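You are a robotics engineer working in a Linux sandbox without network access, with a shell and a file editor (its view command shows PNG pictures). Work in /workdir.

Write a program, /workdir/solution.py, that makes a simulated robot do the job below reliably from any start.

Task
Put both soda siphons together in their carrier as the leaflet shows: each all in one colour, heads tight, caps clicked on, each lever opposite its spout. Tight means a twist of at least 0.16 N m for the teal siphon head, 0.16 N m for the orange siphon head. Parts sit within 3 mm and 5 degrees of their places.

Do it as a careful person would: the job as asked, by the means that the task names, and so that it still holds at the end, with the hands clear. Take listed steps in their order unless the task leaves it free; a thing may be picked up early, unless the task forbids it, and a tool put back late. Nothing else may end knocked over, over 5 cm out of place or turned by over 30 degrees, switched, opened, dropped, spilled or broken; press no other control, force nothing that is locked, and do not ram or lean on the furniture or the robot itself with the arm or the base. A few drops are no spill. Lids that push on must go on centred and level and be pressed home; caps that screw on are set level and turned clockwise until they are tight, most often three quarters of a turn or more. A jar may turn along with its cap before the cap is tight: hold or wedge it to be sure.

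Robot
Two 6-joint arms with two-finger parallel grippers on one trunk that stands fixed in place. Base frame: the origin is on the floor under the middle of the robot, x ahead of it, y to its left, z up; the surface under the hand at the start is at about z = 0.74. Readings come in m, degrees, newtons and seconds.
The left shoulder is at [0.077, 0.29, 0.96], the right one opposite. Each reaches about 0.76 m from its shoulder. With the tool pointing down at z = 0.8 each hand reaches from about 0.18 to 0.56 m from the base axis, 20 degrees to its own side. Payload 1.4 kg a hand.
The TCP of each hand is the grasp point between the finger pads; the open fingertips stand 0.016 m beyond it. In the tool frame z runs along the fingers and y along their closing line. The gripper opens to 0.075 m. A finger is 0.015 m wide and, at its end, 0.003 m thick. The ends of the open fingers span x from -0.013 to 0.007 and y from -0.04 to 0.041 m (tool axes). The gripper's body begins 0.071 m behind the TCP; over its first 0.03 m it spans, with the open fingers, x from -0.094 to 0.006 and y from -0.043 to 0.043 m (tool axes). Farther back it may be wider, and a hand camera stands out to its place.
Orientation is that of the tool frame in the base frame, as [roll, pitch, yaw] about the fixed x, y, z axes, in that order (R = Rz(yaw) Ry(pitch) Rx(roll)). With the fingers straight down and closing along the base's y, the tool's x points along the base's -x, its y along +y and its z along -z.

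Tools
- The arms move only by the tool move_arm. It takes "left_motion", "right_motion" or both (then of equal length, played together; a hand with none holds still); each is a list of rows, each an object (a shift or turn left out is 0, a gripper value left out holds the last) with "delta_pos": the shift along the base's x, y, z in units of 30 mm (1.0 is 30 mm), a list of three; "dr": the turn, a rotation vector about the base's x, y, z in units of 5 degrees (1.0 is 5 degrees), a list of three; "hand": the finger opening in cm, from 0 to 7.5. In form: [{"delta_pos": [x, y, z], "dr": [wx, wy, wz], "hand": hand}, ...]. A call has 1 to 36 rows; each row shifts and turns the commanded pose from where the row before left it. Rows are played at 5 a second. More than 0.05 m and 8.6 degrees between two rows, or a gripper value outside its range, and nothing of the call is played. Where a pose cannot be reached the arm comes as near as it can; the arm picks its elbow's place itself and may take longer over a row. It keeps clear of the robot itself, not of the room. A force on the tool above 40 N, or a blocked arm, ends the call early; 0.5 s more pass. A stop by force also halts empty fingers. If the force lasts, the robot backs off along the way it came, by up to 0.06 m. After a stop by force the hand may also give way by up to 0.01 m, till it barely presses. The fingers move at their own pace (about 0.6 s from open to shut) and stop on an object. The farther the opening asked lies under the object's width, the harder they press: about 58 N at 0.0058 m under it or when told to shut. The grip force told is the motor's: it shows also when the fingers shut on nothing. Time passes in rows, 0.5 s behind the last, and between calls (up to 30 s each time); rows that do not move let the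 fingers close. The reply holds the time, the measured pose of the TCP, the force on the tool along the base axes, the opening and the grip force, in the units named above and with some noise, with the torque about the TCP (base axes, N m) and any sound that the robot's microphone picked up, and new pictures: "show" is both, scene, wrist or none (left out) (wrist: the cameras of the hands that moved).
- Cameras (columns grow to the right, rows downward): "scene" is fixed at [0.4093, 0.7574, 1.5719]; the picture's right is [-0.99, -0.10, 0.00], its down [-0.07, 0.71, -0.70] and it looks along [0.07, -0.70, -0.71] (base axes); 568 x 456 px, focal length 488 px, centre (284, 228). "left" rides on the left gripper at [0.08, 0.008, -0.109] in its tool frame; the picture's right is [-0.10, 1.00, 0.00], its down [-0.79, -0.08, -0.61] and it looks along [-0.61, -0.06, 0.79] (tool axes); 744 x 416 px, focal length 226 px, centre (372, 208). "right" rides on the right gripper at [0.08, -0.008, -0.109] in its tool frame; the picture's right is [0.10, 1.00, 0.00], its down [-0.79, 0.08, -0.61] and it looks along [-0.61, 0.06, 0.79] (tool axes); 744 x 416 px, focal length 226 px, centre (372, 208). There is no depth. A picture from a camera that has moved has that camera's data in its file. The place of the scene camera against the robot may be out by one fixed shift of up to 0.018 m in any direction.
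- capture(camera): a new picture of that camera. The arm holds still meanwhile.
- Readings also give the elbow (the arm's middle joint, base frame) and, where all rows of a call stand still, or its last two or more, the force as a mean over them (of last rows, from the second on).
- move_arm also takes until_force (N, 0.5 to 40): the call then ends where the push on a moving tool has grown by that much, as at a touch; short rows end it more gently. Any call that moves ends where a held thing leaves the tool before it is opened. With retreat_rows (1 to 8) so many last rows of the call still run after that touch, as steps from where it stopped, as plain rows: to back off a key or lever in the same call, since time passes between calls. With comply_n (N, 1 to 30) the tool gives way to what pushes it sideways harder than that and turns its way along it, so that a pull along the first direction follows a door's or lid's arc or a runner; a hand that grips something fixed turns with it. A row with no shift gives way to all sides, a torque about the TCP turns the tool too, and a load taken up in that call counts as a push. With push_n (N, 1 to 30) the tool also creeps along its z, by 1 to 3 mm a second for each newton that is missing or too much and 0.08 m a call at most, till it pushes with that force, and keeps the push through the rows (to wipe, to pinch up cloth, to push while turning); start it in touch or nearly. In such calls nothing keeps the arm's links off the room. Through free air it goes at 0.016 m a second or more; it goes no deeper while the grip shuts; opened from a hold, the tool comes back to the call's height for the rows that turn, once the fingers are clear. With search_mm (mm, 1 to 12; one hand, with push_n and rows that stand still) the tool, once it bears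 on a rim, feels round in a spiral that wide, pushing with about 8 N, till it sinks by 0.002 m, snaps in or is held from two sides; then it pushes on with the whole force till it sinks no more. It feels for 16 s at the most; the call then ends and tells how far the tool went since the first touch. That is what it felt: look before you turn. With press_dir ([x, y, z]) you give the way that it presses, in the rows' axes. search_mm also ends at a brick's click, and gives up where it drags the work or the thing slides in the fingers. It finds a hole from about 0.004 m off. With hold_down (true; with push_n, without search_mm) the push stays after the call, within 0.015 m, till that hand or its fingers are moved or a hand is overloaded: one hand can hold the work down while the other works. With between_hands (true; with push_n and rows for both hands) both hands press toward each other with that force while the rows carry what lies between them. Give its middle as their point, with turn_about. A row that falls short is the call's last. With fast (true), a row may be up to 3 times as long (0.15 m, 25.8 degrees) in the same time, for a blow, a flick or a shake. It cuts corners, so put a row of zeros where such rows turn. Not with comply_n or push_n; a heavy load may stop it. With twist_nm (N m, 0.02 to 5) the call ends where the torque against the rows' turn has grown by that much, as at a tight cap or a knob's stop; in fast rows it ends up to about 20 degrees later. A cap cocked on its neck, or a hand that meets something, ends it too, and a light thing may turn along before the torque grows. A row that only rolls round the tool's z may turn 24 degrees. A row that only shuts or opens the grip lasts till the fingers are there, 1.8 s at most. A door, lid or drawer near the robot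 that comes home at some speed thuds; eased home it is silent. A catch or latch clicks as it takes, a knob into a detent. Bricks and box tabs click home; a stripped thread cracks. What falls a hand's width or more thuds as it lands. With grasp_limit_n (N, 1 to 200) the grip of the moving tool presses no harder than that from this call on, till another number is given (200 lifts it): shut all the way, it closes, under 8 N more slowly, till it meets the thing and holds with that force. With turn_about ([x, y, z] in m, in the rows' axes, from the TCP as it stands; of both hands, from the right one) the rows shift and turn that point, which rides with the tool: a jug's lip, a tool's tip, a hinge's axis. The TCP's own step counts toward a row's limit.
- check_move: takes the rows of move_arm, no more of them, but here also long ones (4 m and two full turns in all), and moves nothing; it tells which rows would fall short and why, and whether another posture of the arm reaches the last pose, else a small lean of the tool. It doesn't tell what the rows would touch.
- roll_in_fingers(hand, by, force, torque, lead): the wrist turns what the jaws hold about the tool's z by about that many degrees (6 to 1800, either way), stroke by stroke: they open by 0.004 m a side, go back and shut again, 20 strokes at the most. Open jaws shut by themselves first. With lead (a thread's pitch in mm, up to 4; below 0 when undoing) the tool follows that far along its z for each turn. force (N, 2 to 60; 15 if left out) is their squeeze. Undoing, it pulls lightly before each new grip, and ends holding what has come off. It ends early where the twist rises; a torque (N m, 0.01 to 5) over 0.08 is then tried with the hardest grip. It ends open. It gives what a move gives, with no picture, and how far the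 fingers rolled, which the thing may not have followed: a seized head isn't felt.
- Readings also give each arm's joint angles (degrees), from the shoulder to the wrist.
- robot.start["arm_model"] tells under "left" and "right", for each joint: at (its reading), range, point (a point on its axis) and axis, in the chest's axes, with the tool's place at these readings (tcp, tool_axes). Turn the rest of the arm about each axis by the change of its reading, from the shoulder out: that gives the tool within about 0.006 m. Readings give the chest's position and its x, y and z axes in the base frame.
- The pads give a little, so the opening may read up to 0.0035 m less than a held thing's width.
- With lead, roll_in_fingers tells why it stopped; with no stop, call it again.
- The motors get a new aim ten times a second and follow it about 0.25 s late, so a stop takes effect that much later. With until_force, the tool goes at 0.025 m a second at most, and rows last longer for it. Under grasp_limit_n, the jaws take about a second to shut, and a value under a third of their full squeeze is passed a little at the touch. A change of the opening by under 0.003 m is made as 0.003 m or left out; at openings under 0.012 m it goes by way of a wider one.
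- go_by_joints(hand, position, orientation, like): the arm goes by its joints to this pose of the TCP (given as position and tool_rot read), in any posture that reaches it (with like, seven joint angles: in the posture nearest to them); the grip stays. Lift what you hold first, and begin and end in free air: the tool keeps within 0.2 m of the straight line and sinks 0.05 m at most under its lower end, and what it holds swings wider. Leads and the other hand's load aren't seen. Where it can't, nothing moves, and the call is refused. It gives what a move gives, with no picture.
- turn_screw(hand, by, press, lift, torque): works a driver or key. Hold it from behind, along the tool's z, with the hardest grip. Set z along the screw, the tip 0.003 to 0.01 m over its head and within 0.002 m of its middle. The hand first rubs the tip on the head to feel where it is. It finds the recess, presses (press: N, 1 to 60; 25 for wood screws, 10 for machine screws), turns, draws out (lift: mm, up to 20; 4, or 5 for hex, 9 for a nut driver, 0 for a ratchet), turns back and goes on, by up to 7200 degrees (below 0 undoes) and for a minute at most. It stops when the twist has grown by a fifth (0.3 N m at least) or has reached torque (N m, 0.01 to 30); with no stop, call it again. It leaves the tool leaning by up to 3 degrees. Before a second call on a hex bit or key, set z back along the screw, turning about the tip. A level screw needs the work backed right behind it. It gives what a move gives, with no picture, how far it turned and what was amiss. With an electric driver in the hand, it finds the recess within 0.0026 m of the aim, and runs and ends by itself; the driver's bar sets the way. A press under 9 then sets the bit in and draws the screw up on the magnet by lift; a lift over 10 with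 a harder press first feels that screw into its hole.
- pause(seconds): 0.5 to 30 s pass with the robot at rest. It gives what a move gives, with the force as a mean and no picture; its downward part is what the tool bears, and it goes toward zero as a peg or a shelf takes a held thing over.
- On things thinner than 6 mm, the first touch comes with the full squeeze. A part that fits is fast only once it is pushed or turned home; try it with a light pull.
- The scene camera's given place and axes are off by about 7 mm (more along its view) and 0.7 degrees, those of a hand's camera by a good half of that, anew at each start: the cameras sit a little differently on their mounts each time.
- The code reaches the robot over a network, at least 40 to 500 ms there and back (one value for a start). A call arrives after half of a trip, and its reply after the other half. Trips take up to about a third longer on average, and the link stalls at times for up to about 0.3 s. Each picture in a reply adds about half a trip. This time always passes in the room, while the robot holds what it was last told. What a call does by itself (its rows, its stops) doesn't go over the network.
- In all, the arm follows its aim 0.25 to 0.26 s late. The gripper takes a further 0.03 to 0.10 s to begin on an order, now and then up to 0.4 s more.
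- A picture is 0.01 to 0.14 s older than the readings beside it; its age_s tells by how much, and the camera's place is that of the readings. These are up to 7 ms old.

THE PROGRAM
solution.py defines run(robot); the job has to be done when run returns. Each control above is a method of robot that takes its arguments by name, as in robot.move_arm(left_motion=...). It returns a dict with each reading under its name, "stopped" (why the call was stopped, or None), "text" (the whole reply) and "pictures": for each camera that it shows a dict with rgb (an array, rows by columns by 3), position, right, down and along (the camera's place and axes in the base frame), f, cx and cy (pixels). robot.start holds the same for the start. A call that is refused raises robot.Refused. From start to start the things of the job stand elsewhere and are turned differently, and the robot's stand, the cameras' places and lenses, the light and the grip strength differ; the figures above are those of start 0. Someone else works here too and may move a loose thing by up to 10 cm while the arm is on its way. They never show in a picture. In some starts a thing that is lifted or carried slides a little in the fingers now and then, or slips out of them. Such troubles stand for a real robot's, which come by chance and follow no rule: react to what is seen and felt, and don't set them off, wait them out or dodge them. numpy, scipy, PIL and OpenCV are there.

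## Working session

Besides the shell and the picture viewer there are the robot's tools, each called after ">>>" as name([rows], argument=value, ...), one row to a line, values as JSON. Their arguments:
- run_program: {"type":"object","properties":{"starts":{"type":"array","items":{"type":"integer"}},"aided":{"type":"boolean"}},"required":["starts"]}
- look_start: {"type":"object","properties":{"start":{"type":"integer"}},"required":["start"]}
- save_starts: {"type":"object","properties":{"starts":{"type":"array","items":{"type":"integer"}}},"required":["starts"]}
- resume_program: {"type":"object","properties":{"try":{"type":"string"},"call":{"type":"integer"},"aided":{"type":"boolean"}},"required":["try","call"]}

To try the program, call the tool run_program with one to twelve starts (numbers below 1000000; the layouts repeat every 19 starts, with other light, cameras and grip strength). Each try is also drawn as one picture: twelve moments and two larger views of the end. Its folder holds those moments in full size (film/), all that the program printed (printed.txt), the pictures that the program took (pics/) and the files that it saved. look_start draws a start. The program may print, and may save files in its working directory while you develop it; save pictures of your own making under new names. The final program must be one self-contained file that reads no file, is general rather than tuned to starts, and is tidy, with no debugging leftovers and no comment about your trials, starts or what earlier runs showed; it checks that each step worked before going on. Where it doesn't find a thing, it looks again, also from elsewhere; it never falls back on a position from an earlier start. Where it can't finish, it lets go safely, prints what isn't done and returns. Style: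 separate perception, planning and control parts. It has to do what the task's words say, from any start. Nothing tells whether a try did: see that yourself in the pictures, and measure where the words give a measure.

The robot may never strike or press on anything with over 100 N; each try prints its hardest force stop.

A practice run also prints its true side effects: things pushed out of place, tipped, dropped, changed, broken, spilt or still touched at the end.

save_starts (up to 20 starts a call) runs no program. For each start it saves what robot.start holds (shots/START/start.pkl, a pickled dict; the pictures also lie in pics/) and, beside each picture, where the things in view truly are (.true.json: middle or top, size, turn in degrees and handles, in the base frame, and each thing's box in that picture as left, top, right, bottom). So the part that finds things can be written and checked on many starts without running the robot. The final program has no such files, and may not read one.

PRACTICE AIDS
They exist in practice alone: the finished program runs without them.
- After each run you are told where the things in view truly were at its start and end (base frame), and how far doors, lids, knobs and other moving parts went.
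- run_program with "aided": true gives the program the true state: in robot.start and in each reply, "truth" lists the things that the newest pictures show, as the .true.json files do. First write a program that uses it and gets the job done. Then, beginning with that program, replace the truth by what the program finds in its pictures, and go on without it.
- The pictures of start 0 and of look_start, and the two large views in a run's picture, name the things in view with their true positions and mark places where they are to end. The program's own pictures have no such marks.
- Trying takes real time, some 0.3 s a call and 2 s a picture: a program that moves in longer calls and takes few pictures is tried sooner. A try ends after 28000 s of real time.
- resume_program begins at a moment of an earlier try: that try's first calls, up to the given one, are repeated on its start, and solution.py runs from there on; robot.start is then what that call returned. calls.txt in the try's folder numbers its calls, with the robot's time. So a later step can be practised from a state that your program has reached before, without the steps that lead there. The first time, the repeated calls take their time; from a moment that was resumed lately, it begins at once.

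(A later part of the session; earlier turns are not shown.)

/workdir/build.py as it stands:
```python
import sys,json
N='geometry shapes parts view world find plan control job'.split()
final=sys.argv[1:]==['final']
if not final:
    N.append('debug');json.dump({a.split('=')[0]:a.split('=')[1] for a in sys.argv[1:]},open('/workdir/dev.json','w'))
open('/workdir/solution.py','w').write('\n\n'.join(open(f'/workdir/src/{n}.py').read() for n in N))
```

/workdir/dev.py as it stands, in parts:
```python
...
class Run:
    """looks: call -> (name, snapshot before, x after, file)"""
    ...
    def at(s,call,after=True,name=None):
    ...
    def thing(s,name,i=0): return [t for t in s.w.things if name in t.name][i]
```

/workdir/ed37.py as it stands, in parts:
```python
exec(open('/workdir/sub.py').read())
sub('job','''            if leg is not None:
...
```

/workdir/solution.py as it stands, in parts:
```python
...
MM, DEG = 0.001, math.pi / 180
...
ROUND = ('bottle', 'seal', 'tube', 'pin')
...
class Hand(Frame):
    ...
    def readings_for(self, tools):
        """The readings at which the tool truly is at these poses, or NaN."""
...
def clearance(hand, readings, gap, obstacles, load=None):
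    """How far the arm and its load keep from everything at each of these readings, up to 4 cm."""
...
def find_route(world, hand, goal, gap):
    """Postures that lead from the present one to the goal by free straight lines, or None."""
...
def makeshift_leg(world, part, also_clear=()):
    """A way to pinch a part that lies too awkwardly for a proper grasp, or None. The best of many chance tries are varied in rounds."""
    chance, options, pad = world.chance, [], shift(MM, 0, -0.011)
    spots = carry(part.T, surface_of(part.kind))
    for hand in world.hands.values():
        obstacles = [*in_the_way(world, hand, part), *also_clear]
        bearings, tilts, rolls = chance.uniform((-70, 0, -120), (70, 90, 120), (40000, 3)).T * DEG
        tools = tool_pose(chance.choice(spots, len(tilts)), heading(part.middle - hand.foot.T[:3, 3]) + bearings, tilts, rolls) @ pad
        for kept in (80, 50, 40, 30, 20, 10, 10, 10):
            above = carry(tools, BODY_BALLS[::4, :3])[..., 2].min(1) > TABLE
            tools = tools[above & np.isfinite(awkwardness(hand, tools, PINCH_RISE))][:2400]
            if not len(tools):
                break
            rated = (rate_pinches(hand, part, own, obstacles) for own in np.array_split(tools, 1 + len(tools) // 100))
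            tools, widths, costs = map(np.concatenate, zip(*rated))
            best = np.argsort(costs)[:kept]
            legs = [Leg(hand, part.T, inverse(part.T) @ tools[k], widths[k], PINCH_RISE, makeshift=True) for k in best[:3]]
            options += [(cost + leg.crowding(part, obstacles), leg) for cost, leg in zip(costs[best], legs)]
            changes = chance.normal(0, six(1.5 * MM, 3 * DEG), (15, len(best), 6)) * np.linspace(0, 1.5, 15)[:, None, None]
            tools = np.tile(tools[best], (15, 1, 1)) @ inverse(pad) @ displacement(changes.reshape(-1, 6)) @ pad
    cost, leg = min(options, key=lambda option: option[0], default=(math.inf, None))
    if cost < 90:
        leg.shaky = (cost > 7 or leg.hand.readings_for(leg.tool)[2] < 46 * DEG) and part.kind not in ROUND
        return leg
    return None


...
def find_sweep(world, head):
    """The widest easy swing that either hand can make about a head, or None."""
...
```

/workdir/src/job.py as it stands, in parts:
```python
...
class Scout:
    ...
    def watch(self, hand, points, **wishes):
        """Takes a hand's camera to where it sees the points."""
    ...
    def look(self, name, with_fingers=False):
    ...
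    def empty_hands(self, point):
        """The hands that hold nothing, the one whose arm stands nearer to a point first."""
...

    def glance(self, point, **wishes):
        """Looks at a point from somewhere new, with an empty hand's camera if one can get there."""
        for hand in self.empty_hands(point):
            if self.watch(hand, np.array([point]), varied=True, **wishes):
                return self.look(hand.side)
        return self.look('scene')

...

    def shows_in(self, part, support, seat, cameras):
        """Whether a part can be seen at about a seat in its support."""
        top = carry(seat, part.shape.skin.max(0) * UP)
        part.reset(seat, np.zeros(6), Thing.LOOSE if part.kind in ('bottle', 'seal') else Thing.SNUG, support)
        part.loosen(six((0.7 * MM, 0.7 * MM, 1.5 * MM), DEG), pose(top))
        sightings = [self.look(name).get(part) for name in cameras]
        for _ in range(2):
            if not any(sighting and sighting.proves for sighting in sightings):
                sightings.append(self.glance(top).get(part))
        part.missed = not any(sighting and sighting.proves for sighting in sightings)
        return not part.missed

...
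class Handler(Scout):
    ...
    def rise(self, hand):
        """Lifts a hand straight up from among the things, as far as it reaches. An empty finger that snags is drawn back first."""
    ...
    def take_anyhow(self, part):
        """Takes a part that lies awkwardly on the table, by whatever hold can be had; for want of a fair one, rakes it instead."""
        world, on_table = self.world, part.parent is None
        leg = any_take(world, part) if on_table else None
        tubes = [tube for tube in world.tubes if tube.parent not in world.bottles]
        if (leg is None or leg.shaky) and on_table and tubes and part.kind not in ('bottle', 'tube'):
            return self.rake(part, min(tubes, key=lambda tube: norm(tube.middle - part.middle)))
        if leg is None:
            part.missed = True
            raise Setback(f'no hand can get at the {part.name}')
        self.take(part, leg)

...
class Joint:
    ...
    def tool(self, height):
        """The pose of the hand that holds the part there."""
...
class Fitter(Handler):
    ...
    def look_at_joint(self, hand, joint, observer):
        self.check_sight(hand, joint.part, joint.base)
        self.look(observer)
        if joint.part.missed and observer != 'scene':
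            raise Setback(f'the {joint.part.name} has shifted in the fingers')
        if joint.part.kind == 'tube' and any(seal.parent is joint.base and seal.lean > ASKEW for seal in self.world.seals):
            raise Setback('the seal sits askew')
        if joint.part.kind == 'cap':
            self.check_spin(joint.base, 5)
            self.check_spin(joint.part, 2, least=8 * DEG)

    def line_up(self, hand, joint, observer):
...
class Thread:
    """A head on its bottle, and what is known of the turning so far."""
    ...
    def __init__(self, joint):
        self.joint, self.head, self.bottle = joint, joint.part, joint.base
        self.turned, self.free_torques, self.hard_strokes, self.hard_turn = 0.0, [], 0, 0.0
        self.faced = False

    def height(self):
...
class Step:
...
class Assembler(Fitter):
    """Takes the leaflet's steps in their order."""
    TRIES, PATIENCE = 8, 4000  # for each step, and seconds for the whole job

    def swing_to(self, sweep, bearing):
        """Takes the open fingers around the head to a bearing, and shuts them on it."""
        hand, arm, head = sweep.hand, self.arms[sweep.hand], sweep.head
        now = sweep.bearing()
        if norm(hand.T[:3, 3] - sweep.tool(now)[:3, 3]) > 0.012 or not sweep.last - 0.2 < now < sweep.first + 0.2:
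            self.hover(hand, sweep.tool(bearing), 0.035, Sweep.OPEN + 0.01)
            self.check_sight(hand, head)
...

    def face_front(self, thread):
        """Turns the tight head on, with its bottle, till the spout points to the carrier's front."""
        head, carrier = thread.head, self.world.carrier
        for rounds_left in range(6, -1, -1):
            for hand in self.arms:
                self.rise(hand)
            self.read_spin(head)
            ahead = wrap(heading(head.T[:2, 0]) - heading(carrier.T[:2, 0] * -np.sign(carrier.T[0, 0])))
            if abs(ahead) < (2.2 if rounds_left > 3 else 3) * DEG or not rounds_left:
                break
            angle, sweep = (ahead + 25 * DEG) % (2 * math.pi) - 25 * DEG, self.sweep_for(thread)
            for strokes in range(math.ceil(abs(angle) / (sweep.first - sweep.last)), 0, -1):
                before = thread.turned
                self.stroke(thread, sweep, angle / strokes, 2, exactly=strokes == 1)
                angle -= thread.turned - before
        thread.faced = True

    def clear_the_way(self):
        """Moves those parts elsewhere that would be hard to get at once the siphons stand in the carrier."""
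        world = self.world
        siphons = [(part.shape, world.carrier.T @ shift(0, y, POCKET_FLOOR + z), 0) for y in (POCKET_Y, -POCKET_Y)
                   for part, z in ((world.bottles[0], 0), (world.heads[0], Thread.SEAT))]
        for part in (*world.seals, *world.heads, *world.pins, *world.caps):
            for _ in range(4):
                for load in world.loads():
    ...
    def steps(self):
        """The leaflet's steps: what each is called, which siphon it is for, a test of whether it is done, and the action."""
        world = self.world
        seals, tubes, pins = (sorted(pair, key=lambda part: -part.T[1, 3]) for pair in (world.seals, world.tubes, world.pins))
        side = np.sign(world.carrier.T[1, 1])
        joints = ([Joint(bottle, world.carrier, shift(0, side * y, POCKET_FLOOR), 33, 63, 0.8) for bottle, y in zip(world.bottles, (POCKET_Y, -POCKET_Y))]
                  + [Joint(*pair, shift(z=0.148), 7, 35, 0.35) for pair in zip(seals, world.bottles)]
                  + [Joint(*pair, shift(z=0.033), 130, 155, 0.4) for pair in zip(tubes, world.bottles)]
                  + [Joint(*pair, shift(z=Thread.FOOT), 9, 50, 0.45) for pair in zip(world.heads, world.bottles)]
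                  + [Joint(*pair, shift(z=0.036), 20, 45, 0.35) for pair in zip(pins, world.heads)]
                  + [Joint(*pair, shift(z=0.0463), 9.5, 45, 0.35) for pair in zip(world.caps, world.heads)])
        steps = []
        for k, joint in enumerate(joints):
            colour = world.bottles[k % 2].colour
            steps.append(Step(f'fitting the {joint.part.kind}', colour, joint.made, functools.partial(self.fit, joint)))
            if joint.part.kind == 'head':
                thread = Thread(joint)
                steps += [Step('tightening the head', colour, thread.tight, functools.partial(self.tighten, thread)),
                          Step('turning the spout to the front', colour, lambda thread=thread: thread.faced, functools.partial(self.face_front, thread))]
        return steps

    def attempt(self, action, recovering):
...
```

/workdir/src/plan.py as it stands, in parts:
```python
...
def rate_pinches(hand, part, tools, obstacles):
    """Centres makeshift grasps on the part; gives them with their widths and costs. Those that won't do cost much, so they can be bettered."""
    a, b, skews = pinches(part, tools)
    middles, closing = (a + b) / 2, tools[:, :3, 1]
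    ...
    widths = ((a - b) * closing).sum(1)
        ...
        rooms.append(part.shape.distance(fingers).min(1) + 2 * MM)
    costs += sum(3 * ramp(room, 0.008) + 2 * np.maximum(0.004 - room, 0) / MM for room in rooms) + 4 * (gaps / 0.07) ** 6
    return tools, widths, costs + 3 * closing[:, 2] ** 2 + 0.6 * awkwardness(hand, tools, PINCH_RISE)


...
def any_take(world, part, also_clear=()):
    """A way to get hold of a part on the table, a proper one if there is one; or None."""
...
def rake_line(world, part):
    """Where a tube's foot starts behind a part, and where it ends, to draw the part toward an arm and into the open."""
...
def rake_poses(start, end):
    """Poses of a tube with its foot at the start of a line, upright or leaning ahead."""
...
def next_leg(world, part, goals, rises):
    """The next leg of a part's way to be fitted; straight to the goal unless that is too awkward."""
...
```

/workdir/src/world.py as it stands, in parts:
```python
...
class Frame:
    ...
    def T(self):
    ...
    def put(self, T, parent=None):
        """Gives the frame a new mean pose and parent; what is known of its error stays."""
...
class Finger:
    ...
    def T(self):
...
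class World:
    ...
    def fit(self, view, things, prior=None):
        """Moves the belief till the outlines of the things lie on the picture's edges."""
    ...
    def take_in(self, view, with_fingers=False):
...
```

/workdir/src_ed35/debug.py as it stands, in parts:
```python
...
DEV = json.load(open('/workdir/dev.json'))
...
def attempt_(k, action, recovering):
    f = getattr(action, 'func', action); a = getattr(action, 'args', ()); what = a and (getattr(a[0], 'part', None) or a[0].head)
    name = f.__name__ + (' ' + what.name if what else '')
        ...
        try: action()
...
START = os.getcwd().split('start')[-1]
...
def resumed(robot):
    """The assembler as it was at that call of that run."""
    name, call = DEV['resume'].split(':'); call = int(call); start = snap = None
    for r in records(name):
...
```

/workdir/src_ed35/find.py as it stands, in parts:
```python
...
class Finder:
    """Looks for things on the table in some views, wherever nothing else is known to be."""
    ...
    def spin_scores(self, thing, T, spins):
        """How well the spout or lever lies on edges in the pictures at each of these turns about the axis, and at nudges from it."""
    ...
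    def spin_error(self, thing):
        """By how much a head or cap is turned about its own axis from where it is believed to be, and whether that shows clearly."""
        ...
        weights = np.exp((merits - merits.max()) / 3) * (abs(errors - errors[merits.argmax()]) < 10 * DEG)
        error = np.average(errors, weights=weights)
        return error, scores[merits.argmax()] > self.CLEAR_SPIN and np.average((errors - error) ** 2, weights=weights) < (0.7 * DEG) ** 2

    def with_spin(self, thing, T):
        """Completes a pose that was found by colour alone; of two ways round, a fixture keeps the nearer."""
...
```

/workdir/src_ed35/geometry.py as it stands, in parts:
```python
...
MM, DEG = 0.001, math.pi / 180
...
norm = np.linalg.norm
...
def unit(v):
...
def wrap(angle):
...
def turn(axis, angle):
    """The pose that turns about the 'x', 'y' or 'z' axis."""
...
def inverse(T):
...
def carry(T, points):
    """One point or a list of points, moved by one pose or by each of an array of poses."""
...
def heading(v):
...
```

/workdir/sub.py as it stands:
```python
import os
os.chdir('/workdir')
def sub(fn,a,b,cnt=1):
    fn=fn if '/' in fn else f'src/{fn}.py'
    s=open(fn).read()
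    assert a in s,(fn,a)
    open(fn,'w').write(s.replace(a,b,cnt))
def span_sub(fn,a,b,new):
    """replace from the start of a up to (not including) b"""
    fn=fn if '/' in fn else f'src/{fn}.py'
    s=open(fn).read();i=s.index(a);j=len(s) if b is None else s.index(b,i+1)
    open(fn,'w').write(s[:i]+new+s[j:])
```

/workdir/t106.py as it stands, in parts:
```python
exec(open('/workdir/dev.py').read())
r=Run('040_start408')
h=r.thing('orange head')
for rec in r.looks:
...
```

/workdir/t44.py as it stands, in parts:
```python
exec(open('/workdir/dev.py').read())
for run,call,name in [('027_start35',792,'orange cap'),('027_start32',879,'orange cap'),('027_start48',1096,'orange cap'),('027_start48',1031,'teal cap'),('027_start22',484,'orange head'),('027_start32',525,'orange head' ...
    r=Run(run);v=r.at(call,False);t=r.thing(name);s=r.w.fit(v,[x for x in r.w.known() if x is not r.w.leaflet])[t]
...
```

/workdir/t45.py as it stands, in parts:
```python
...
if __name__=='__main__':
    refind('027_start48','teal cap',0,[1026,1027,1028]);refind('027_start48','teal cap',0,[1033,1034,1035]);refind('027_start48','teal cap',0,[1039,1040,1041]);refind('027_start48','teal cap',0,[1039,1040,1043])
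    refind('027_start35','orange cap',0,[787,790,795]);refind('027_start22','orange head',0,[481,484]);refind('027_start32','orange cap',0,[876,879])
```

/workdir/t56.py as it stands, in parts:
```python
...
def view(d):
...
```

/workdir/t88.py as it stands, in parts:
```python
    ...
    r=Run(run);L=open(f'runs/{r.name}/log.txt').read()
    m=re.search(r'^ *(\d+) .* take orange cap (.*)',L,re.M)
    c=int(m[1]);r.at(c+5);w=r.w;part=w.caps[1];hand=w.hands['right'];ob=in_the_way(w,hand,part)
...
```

```bash
cd /workdir; cp -r src src_ed37; cat > ed38.py <<'E'
exec(open('/workdir/sub.py').read())
# spin: stricter clarity
sub('find','''        error = np.average(errors, weights=weights)
        return error, scores[merits.argmax()] > self.CLEAR_SPIN and np.average((errors - error) ** 2, weights=weights) < (0.7 * DEG) ** 2
''','''        error = np.average(errors, weights=weights)
        rival, scatter = scores[abs(errors - error) > 5 * DEG].max(), np.average((errors - error) ** 2, weights=weights) ** 0.5
        return error, scores[merits.argmax()] > max(self.CLEAR_SPIN, rival) and scatter < 0.7 * DEG
''')
span_sub('job','    def glance(self, point','    def shows_in(','''    def glance(self, point, other_hand=False, **wishes):
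        """Looks at a point from somewhere new, with an empty hand's camera if one can get there: the nearer hand's, or the other's."""
        for hand in self.empty_hands(point)[::-1 if other_hand else 1]:
            if self.watch(hand, np.array([point]), varied=True, **wishes):
                return self.look(hand.side)
        return self.look('scene')

    def check_spin(self, thing, views):
        """Turns a head or cap to where its spout or lever shows in the latest views. Returns whether they show it clearly.

        Views from its side tell little, and only serve to rule out a big change. A held part is changed only if clearly far off.
        """
        views = self.world.views[-views:]
        telling = [view for view in views if abs(unit(view.camera.T[:3, 3] - thing.middle) @ thing.T[:3, 1]) < 0.75]
        error, clear = Finder(self.world, telling).spin_error(thing)
        far_off = abs(error) > 8 * DEG
        if far_off and Finder(self.world, views).spin_scores(thing, thing.T, np.array([0, error])).max(1).argmax() == 0:
            return False
        if far_off and clear or thing.parent not in self.arms:
            thing.put(thing.T @ turn('z', error), thing.parent)
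        return clear

    def read_spin(self, thing):
        self.look('scene')
        for views in (2, 3, 4):
            self.glance(carry(thing.T, thing.shape.solids[-1].skin.mean(0)), other_hand=views == 3, least_drop=50 * DEG)
            if self.check_spin(thing, views):
                break

''')
sub('job','''        if joint.part.kind == 'cap':
            self.check_spin(joint.base, 5)
            self.check_spin(joint.part, 2, least=8 * DEG)
''','''        if joint.base.kind == 'head':
            self.check_spin(joint.base, 5)
        if joint.part.kind == 'cap':
            self.check_spin(joint.part, 2)
''')
sub('job','''        self.faced = False
''','''        self.faced, self.facings = False, 0
''')
sub('job','''    def face_front(self, thread):
        """Turns the tight head on, with its bottle, till the spout points to the carrier's front."""
        head, carrier = thread.head, self.world.carrier
        for rounds_left in range(6, -1, -1):
            for hand in self.arms:
                self.rise(hand)
            self.read_spin(head)
            ahead = wrap(heading(head.T[:2, 0]) - heading(carrier.T[:2, 0] * -np.sign(carrier.T[0, 0])))
''','''    def turn_to_front(self, head):
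        """The clockwise turn that would point a head's spout to the carrier's front."""
        across = self.world.carrier.T[:2, 0]
        return wrap(heading(head.T[:2, 0]) - heading(across * -np.sign(across[0])))

    def face_front(self, thread):
        """Turns the tight head on, with its bottle, till the spout points to the carrier's front."""
        thread.facings += 1
        for rounds_left in range(6, -1, -1):
            for hand in self.arms:
                self.rise(hand)
            self.read_spin(thread.head)
            ahead = self.turn_to_front(thread.head)
''')
sub('job','''        thread.faced = True

''','''        thread.faced = True

    def finish(self, thread, joint):
        """Clicks the cap on; first turns the spout again if the close views of the pin's fitting have shown it to be off."""
        if abs(self.turn_to_front(thread.head)) > 3.5 * DEG and not joint.tries and thread.facings < 4:
            self.face_front(thread)
        self.fit(joint)

''')
span_sub('job','''        steps = []
        for k, joint in enumerate(joints):''','''        return steps
''','''        steps, threads = [], [Thread(joint) for joint in joints if joint.part.kind == 'head']
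        for joint, thread in zip(joints, itertools.cycle(threads)):
            kind, colour = joint.part.kind, thread.head.colour
            action = functools.partial(self.finish, thread) if kind == 'cap' else self.fit
            steps.append(Step(f'fitting the {kind}', colour, joint.made, functools.partial(action, joint)))
            if kind == 'head':
                steps += [Step('tightening the head', colour, thread.tight, functools.partial(self.tighten, thread)),
                          Step('turning the spout to the front', colour, lambda thread=thread: thread.faced, functools.partial(self.face_front, thread))]
''')
# wide pinches; raking a bottle
sub('plan','''for room in rooms) + 4 * (gaps / 0.07) ** 6
''','''for room in rooms) + 4 * (gaps / 0.07) ** 6 + 100 * (gaps > 0.075)
''')
sub('job',"part.kind not in ('bottle', 'tube'):","part.kind != 'tube':")
# debug
sub('debug',"name, call = DEV['resume'].split(':'); call","name, call = next(x for x in DEV['resume'].split(',') if x.split(':')[0].endswith('start' + START) or ',' not in DEV['resume']).split(':'); call")
sub('debug',"a = getattr(action, 'args', ()); what","a = getattr(action, 'args', ())[-1:]; what")
E
python3 ed38.py; grep -n "def snapshot" -A22 src/debug.py; grep -n "self.bottles\b.*=\|self.heads\b.*=\|self.caps.*=" src/world.py
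```

```text
10:def snapshot(k):
11-    w = k.world; frames = [w.cameras['scene'], *w.things, *w.hands.values()]
12-    return dict(x=w.belief.x.copy(), P=w.belief.P.copy(), balances=w.balances, edge=w.table_edge,
13-                things=[dict(local=t.local, parent=None if t.parent is None else frames.index(t.parent), found=t.found, missed=t.missed, upset=t.upset, firm=t.firm, play=t.play) for t in w.things],
14-                steps=[(st.tries, {n: v for n, v in st.action.args[0].__dict__.items() if not isinstance(v, (Thing, Joint))}, w.things.index(getattr(st.action.args[0], 'part', w.carrier))) for st in getattr(k, 'all_steps', [])],
15-                cams={n: c.local for n, c in w.cameras.items()},
16-                hands={s: dict(reading=h.reading, causes=h.causes, gap=h.gap, last_way=h.last_way) for s, h in w.hands.items()},
17-                arms={h.side: {n: np.copy(v) if isinstance(v, np.ndarray) else v for n, v in a.__dict__.items() if n not in ('robot', 'world', 'hand')} for h, a in k.arms.items()})
18-def restore(k, s):
19-    w = k.world; frames = [w.cameras['scene'], *w.things, *w.hands.values()]
20-    w.belief.x, w.belief.P, w.balances = s['x'].copy(), s['P'].copy(), s['balances']
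21-    w.table_edge = s.get('edge', -0.7)
22-    for t, d in zip(w.things, s['things']):
23-        t.__dict__.update(d); t.parent = None if d['parent'] is None else frames[d['parent']]
24-    for n, c in w.cameras.items(): c.local = s['cams'][n]
25-    for st, (tries, d, i) in zip(k.steps() if s.get('steps') else [], s.get('steps', [])):
26-        st.tries = tries; st.action.args[0].__dict__.update(d)
27-        if hasattr(st.action.args[0], 'part'): st.action.args[0].part = w.things[i]
28-    for n, h in w.hands.items():
29-        h.__dict__.update(s['hands'][n]); k.arms[h].__dict__.update({a: b for a, b in s['arms'][n].items() if a != 'burden' and not (a in ('leads', 'kicks') and abs(b).max() < 0.2)})
30-def records(run):
31-    f = open(f'/workdir/runs/{run}/log.pkl', 'rb')
32-    while True:
332:        self.bottles, self.heads, self.caps = ([Thing(belief, kind, colour) for colour in ('teal', 'orange')]
```

```bash
cd /workdir; sed -i 's/st.action.args\[0\]/st.action.args[-1]/g' src/debug.py; cat > t107.py <<'E'
exec(open('/workdir/dev.py').read())
def replay(r,call,n):
    looks=[x for x in r.looks if x[0]<=call][-n:]
    vs=[]
    for x in looks[:-1]:
        v=r.at(x[0],True,x[2]); v.T=v.camera.T; r.w.take_in(v); vs.append(r.w.views[-1])
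    v=r.at(call,False,looks[-1][2]); r.w.views[:]=vs; r.w.take_in(v)
def spin(r,call,name,n):
    replay(r,call,n); t=r.thing(name); T=t.T; c=r.k.check_spin(t,n)
    print(r.name,call,name,'change %.1f'%(heading((inverse(T)@t.T)[:2,0])/DEG),c,flush=True)
r=Run('040_start408')
for a in ((656,'orange head',2),(658,'orange head',3),(690,'orange head',2),(691,'orange head',3),(712,'teal head',5),(781,'orange head',5),(898,'orange head',5),(907,'orange cap',2),(812,'teal cap',2)): spin(r,*a)
r=Run('040_start400')
for a in ((733,'teal cap',2),(778,'orange cap',2)): spin(r,*a)
r=Run('040_start407')
for a in ((831,'teal cap',2),(895,'orange cap',2)): spin(r,*a)
r=Run('040_start406')
r.at(46,False); b=r.thing('teal bottle'); print(b.middle, b.T[:3,2])
t0=time.time(); leg=any_take(r.w,b); print('leg',leg and (leg.makeshift,leg.width,leg.shaky,leg.tool[:3,3]),time.time()-t0)
s,e=rake_line(r.w,b); print(s,e)
tube=min(r.w.tubes,key=lambda t:norm(t.middle-b.middle))
leg=next_leg(r.w,tube,rake_poses(s,e),(0.075,0.045)); print(leg and (leg.hand.side,leg.tool[:3,3]),time.time()-t0)
E
timeout 500 python3 t107.py
```

```text
040_start408 656 orange head change 0.6 False
040_start408 658 orange head change 22.1 True
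040_start408 690 orange head change -1.5 False
040_start408 691 orange head change -0.3 False
040_start408 712 teal head change -0.9 True
040_start408 781 orange head change 12.4 True
040_start408 898 orange head change 11.5 True
040_start408 907 orange cap change 0.0 False
040_start408 812 teal cap change 2.3 True
040_start400 733 teal cap change -13.8 True
040_start400 778 orange cap change -13.4 True
040_start407 831 teal cap change 11.3 True
040_start407 895 orange cap change -14.8 True
[0.76 0.35 0.78] [ 0.85  0.53 -0.  ]
leg (True, np.float64(0.027971263049851397), False, array([0.68, 0.34, 0.79])) 5.960079193115234
[0.81 0.35 0.75] [0.7  0.35 0.75]
('left', array([ 0.45, -0.29,  0.89])) 6.163792371749878
```

```bash
cd /workdir; cat > ed39.py <<'E'
exec(open('/workdir/sub.py').read())
sub('plan',"< 46 * DEG) and part.kind not in ROUND","< 46 * DEG) and part.kind in ('bottle', 'head', 'cap')")
E
python3 ed39.py; grep -n "ROUND =" src/*.py; grep -n "'cap'" src/debug.py | cut -c1-200; python3 build.py stop=fit_orange_bottle cap=1500 resume=040_start406:41,040_start408:760 && python3 -c "import ast;ast.parse(open('solution.py').read())"; sed -n 40,42p runs/040_start406/calls.txt | cut -c1-150; sed -n 759,761p runs/040_start408/calls.txt | cut -c1-150
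```

```text
src/parts.py:23:ROUND = ('bottle', 'seal', 'tube', 'pin')
39:            if time.time() - Log.t0 > float(DEV.get('cap', 7000)) or time.process_time() > 900: note('TIMECAP'); raise SystemExit
40 99.1 s capture
41 99.7 s capture
42 100.2 s capture
759 1478.4 s capture
760 1479.1 s capture
761 1480.8 s pause
```

>>> resume_program(try="040_start406", call=41)

```text
start 406: the program ran to its end; ended at 353 s after 133 calls; force stops 0; side effects: none; picture: runs/041_start406/film.png
truly, at the start (base frame, m): teal siphon bottle middle [0.661, 0.285, 0.817], turned 161.0 degrees; rubber neck seal middle [0.42, 0.181, 0.747], turned 4.0 degrees; dip tube middle [0.453, -0.297, 0.819], turned -79.0 degrees; brass valve pin middle [0.397, -0.212, 0.756], turned -176.0 degrees; orange siphon bottle middle [0.377, 0.267, 0.817], turned 59.0 degrees; rubber neck seal middle [0.469, 0.107, 0.747], turned 71.0 degrees; dip tube middle [0.465, -0.36, 0.819], turned -79.0 degrees; brass valve pin middle [0.513, 0.159, 0.756], turned -99.0 degrees; teal siphon head middle [0.399, -0.451, 0.756], turned 67.0 degrees; teal lever cap middle [0.639, -0.373, 0.754], turned -109.0 degrees; orange siphon head middle [0.287, -0.202, 0.756], turned 140.0 degrees; orange lever cap middle [0.639, -0.464, 0.754], turned 30.0 degrees; tube stand middle [0.459, -0.328, 0.769], turned -79.0 degrees; siphon carrier middle [0.55, -0.08, 0.762], turned -90.0 degrees
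truly, at the end (base frame, m): teal siphon bottle middle [0.549, -0.019, 0.829], turned 169.0 degrees; rubber neck seal middle [0.42, 0.181, 0.747], turned 4.0 degrees; dip tube middle [0.298, 0.151, 0.746], turned -142.0 degrees; orange siphon bottle middle [0.377, 0.267, 0.817], turned 59.0 degrees; rubber neck seal middle [0.411, 0.063, 0.747], turned 7.0 degrees; dip tube middle [0.465, -0.36, 0.819], turned -79.0 degrees; brass valve pin middle [0.519, 0.102, 0.747], turned 171.0 degrees; teal siphon head middle [0.399, -0.451, 0.756], turned 67.0 degrees; teal lever cap middle [0.639, -0.373, 0.754], turned -109.0 degrees; orange siphon head middle [0.287, -0.202, 0.756], turned 140.0 degrees; orange lever cap middle [0.639, -0.464, 0.754], turned 30.0 degrees; siphon carrier middle [0.55, -0.08, 0.762], turned -90.0 degrees; soda siphon leaflet middle [0.788, -0.059, 0.873], turned -97.0 degrees; tube stand middle [0.459, -0.328, 0.769], turned -79.0 degrees
Setback: the teal bottle isn't where it was
Setback: the teal bottle doesn't sit in its place
fit teal bottle: 174 calls, 352 s, real 385 s, cpu 30 s, 421 MB
```

>>> resume_program(try="040_start408", call=760)

```text
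start 408: the program ran to its end; ended at 1479 s after 0 calls; force stops 0; side effects: none; picture: runs/042_start408/film.png
truly, at the start (base frame, m): teal siphon bottle middle [0.367, 0.195, 0.817], turned 176.0 degrees; rubber neck seal middle [0.5, 0.16, 0.747], turned -10.0 degrees; dip tube middle [0.494, -0.119, 0.819], turned -92.0 degrees; brass valve pin middle [0.487, 0.043, 0.756], turned 86.0 degrees; orange siphon bottle middle [0.61, 0.33, 0.817], turned -28.0 degrees; rubber neck seal middle [0.386, 0.413, 0.747], turned -69.0 degrees; dip tube middle [0.492, -0.183, 0.819], turned -92.0 degrees; brass valve pin middle [0.562, -0.146, 0.756], turned -77.0 degrees; teal siphon head middle [0.614, -0.264, 0.756], turned -165.0 degrees; teal lever cap middle [0.433, -0.04, 0.754], turned -70.0 degrees; orange siphon head middle [0.55, -0.38, 0.756], turned -56.0 degrees; orange lever cap middle [0.319, -0.149, 0.754], turned 114.0 degrees; siphon carrier middle [0.6, 0.07, 0.762], turned -90.0 degrees; tube stand middle [0.493, -0.151, 0.769], turned -92.0 degrees
truly, at the end (base frame, m): teal siphon bottle middle [0.602, 0.133, 0.829], turned -138.0 degrees; rubber neck seal middle [0.601, 0.009, 0.907], turned 128.0 degrees; dip tube middle [0.601, 0.133, 0.856], turned -14.0 degrees; brass valve pin middle [0.602, 0.133, 0.949], turned 99.0 degrees; orange siphon bottle middle [0.6, 0.009, 0.829], turned 98.0 degrees; rubber neck seal middle [0.601, 0.133, 0.907], turned -54.0 degrees; dip tube middle [0.601, 0.009, 0.856], turned 84.0 degrees; brass valve pin middle [0.562, -0.146, 0.756], turned -77.0 degrees; teal siphon head middle [0.586, 0.133, 0.925], turned -89.0 degrees; teal lever cap middle [0.433, -0.04, 0.754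], turned -70.0 degrees; orange siphon head middle [0.585, 0.006, 0.925], turned -80.0 degrees; orange lever cap middle [0.319, -0.149, 0.754], turned 114.0 degrees; siphon carrier middle [0.6, 0.07, 0.762], turned -90.0 degrees; soda siphon leaflet middle [0.796, 0.076, 0.873], turned -92.0 degrees; tube stand middle [0.492, -0.151, 0.769], turned -93.0 degrees
0: 760 calls, 1479 s, real 1 s, cpu 3 s, 132 MB
```

```bash
cd /workdir; cat runs/042_start408/log.txt | cut -c1-300 | tail -20; echo; python3 l.py 041_start406 41 200 170 "STEP|SETBACK|take|rake|set_down|search|confirm|fingers|MISSED" | cut -c1-170
```

```text
   0    0.0 BEGIN 12:40:33 /workdir/runs/042_start408 layout 9
 760 1479.1 RESUMED 040_start408 760 snapshot of 760 [array([-0., -0., -0., -0.,  0.,  0.]), array([ 0. , -0. ,  0.1, -0.1, -0.1, -0. ])]
 760 1479.1 STEP fit brass pin
 760 1479.1   take brass pin right lean 52 at [ 0.55 -0.16  0.74] q [ 5. 63. 62. 46. 52. 83.]
 760 1479.1     TIMECAP
 760 1479.1   END 12:40:34

41 STEP fit teal bottle
41 search teal bottle
44 take_anyhow teal bottle
44 rake teal bottle at [0.76 0.35 0.78] [-0. -0. -1.]
44 take white tube left lean 75 at [0.45 -0.3 0.75] q [-58. 62. 62. -20. 8. 2.]
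53 fingers (0, 20) 16.9
76 search teal bottle
79 set_down white tube left lean 74 at [0.26 0.21 0.74] q [-41. 53. 83. 57. 2. -19.]
87 fingers (0.0329,) 32.9
93 raked to [0.6 0.35 0.78] [-0.98 -0.19 0.08]
93 take teal bottle left lean 60 at [0.68 0.37 0.77] q [5. 46. 88. 21. 2. 4.]
97 look l 0.1mm 0.09deg wcarrier:90/99 bpin:223/98 MISSED:teal bottle
97 SETBACK the teal bottle isn't where it was
97 STEP fit teal bottle
98 search teal bottle
99 look s 0.1mm 0.00deg wcarrier:70/99^1.7 obottle:159/99 bstand:32/99 wtube:75/99 wtube:150/99 thead:40/98 tcap:44/99 ocap:39/99 rseal:56/99 MISSED:teal bottle
100 look l 0.2mm 0.04deg wcarrier:88/99 bpin:223/99 MISSED:teal bottle
101 look r 0.1mm 0.03deg wcarrier:109/97^1.2 bstand:123/99 wtube:153/99 thead:54/97 tcap:45/98 ocap:50/99 MISSED:teal bottle
101 take_anyhow teal bottle
101 take teal bottle left lean 139 at [0.58 0.35 0.78] q [6. 68. 54. 10. 3. -0.]
112 fingers (0, 7) 29.4
115 set_down teal bottle left lean 139 at [0.26 0.02 0.78] q [-55. 34. 121. -25. -5. -5.]
123 fingers (0.0453,) 45.3
125 take teal bottle right lean 75 at [0.26 0.02 0.78] q [24. 31. 120. 30. 17. -82.]
130 look r 2.6mm 0.38deg wcarrier:379/99^3.4 tbottle:416/99^5.3 ohead:43/99^3.7 MISSED:red seal MISSED:brass pin
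133 look r 1.4mm 0.26deg wcarrier:504/97^1.3 tbottle:558/98^1.1 ohead:62/99 MISSED:red seal MISSED:brass pin
136 fingers (0, 40) 29.7
138 look r 0.6mm 0.24deg wcarrier:447/99 tbottle:451/99^1.8 ohead:72/99^1.3 MISSED:red seal MISSED:brass pin
142 look r 0.0mm 0.00deg tbottle:444/98 MISSED:red seal MISSED:brass pin
145 look r 0.0mm 0.00deg tbottle:433/99 MISSED:red seal MISSED:brass pin
146 look l 1.8mm 0.21deg wcarrier:791/98^6.4 tbottle:219/99^2.2 tcap:57/99^2.2 ocap:94/99^2.4 MISSED:red seal MISSED:brass pin
153 look r 0.0mm 0.00deg tbottle:422/99 MISSED:red seal MISSED:brass pin
154 look l 0.2mm 0.10deg wcarrier:791/97 tbottle:290/99 tcap:57/99 ocap:94/99 MISSED:red seal MISSED:brass pin
163 look r 0.1mm 0.02deg tbottle:409/99^2.2 MISSED:red seal MISSED:brass pin
164 look l 0.2mm 0.05deg wcarrier:710/96 tbottle:216/99^1.0 tcap:57/99 ocap:94/99 MISSED:red seal MISSED:brass pin
167 look r 1.8mm 0.22deg wcarrier:49/99^2.0 tbottle:428/99^4.5 MISSED:red seal MISSED:brass pin
168 fingers (0.0453,) 45.3
169 confirm 
170 look r 1.8mm 0.04deg tbottle:418/99^5.4 MISSED:red seal MISSED:brass pin
171 look l 0.1mm 0.02deg wcarrier:684/98^1.4 tbottle:215/99^2.5 tcap:57/99 ocap:94/99 MISSED:red seal MISSED:brass pin
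171 confirmed False [-3.0 2.3 1.3 0.1 0.1 0] []
171 STEP fit teal bottle
172 confirm 
174 look r 1.4mm 0.13deg tbottle:342/99^4.9 obottle:99/99^1.5 rseal:60/99^1.6 MISSED:red seal MISSED:brass pin
174 confirmed True [-2.4 0.8 0.2 -0.3 0.4 0.0] []
174 STEP fit orange bottle
```

```bash
cd /workdir; sed -i 's/TRIES, PATIENCE = 8, 4000/TRIES, PATIENCE = 8, 3000/' src/job.py; cat > t108.py <<'E'
exec(open('/workdir/dev.py').read())
r=Run('040_start408')
for call,name in ((809,'teal head'),(809,'orange head'),(851,'orange head')):
    r.at(call); h=r.thing(name); s=find_sweep(r.w,h)
    print(call,name,s and (s.hand.side,s.first/DEG,s.last/DEG), r.k.turn_to_front(h)/DEG)
    if s:
        q=s.hand.readings_for(s.tool(np.linspace(s.first,s.last,5)))
        print('  pin room',clearance(s.hand,q,0.031,[(p.shape,p.T,0) for p in r.w.pins])/MM, 'route', find_route(r.w,s.hand,s.hand.readings_for(s.tool(0.3,0.035)),0.057) is not None)
st=r.k.steps()
for x in st: print(x.name,x.colour,x.action.func.__name__,[getattr(a,'part',getattr(a,'head',None)).name for a in x.action.args])
E
timeout 200 python3 t108.py; python3 build.py final && python3 lint.py | grep -v "unused local"; wc solution.py; grep -n "open(\|pickle\|json\|import " solution.py
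```

```text
809 teal head ('left', np.float64(29.999999999999996), np.float64(-59.99999999999999)) 0.26219902127139916
  pin room [7.8 7.4 7.  7.  7. ] route True
809 orange head ('right', np.float64(80.0), np.float64(-20.0)) -1.798100197868753
  pin room [7.   7.4  7.62 7.4  7.  ] route True
851 orange head ('right', np.float64(80.0), np.float64(-20.0)) -1.7979694403427828
  pin room [6.68 7.   7.4  7.8  7.4 ] route True
fitting the bottle teal fit ['teal bottle']
fitting the bottle orange fit ['orange bottle']
fitting the seal teal fit ['red seal']
fitting the seal orange fit ['red seal']
fitting the tube teal fit ['white tube']
fitting the tube orange fit ['white tube']
fitting the head teal fit ['teal head']
tightening the head teal tighten ['teal head']
turning the spout to the front teal face_front ['teal head']
fitting the head orange fit ['orange head']
tightening the head orange tighten ['orange head']
turning the spout to the front orange face_front ['orange head']
fitting the pin teal fit ['brass pin']
fitting the pin orange fit ['brass pin']
fitting the cap teal finish ['teal head', 'teal cap']
fitting the cap orange finish ['orange head', 'orange cap']
never read: []
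unknown attrs: []
2776 lines; longest 154
  2775  18112 150521 solution.py
11:import contextlib
12:import functools
13:import itertools
14:import math
16:import cv2
17:import numpy as np
18:from scipy import ndimage
19:from scipy.linalg import block_diag
20:from scipy.sparse.csgraph import dijkstra
21:from scipy.spatial import ConvexHull
22:from scipy.spatial.transform import Rotation
```

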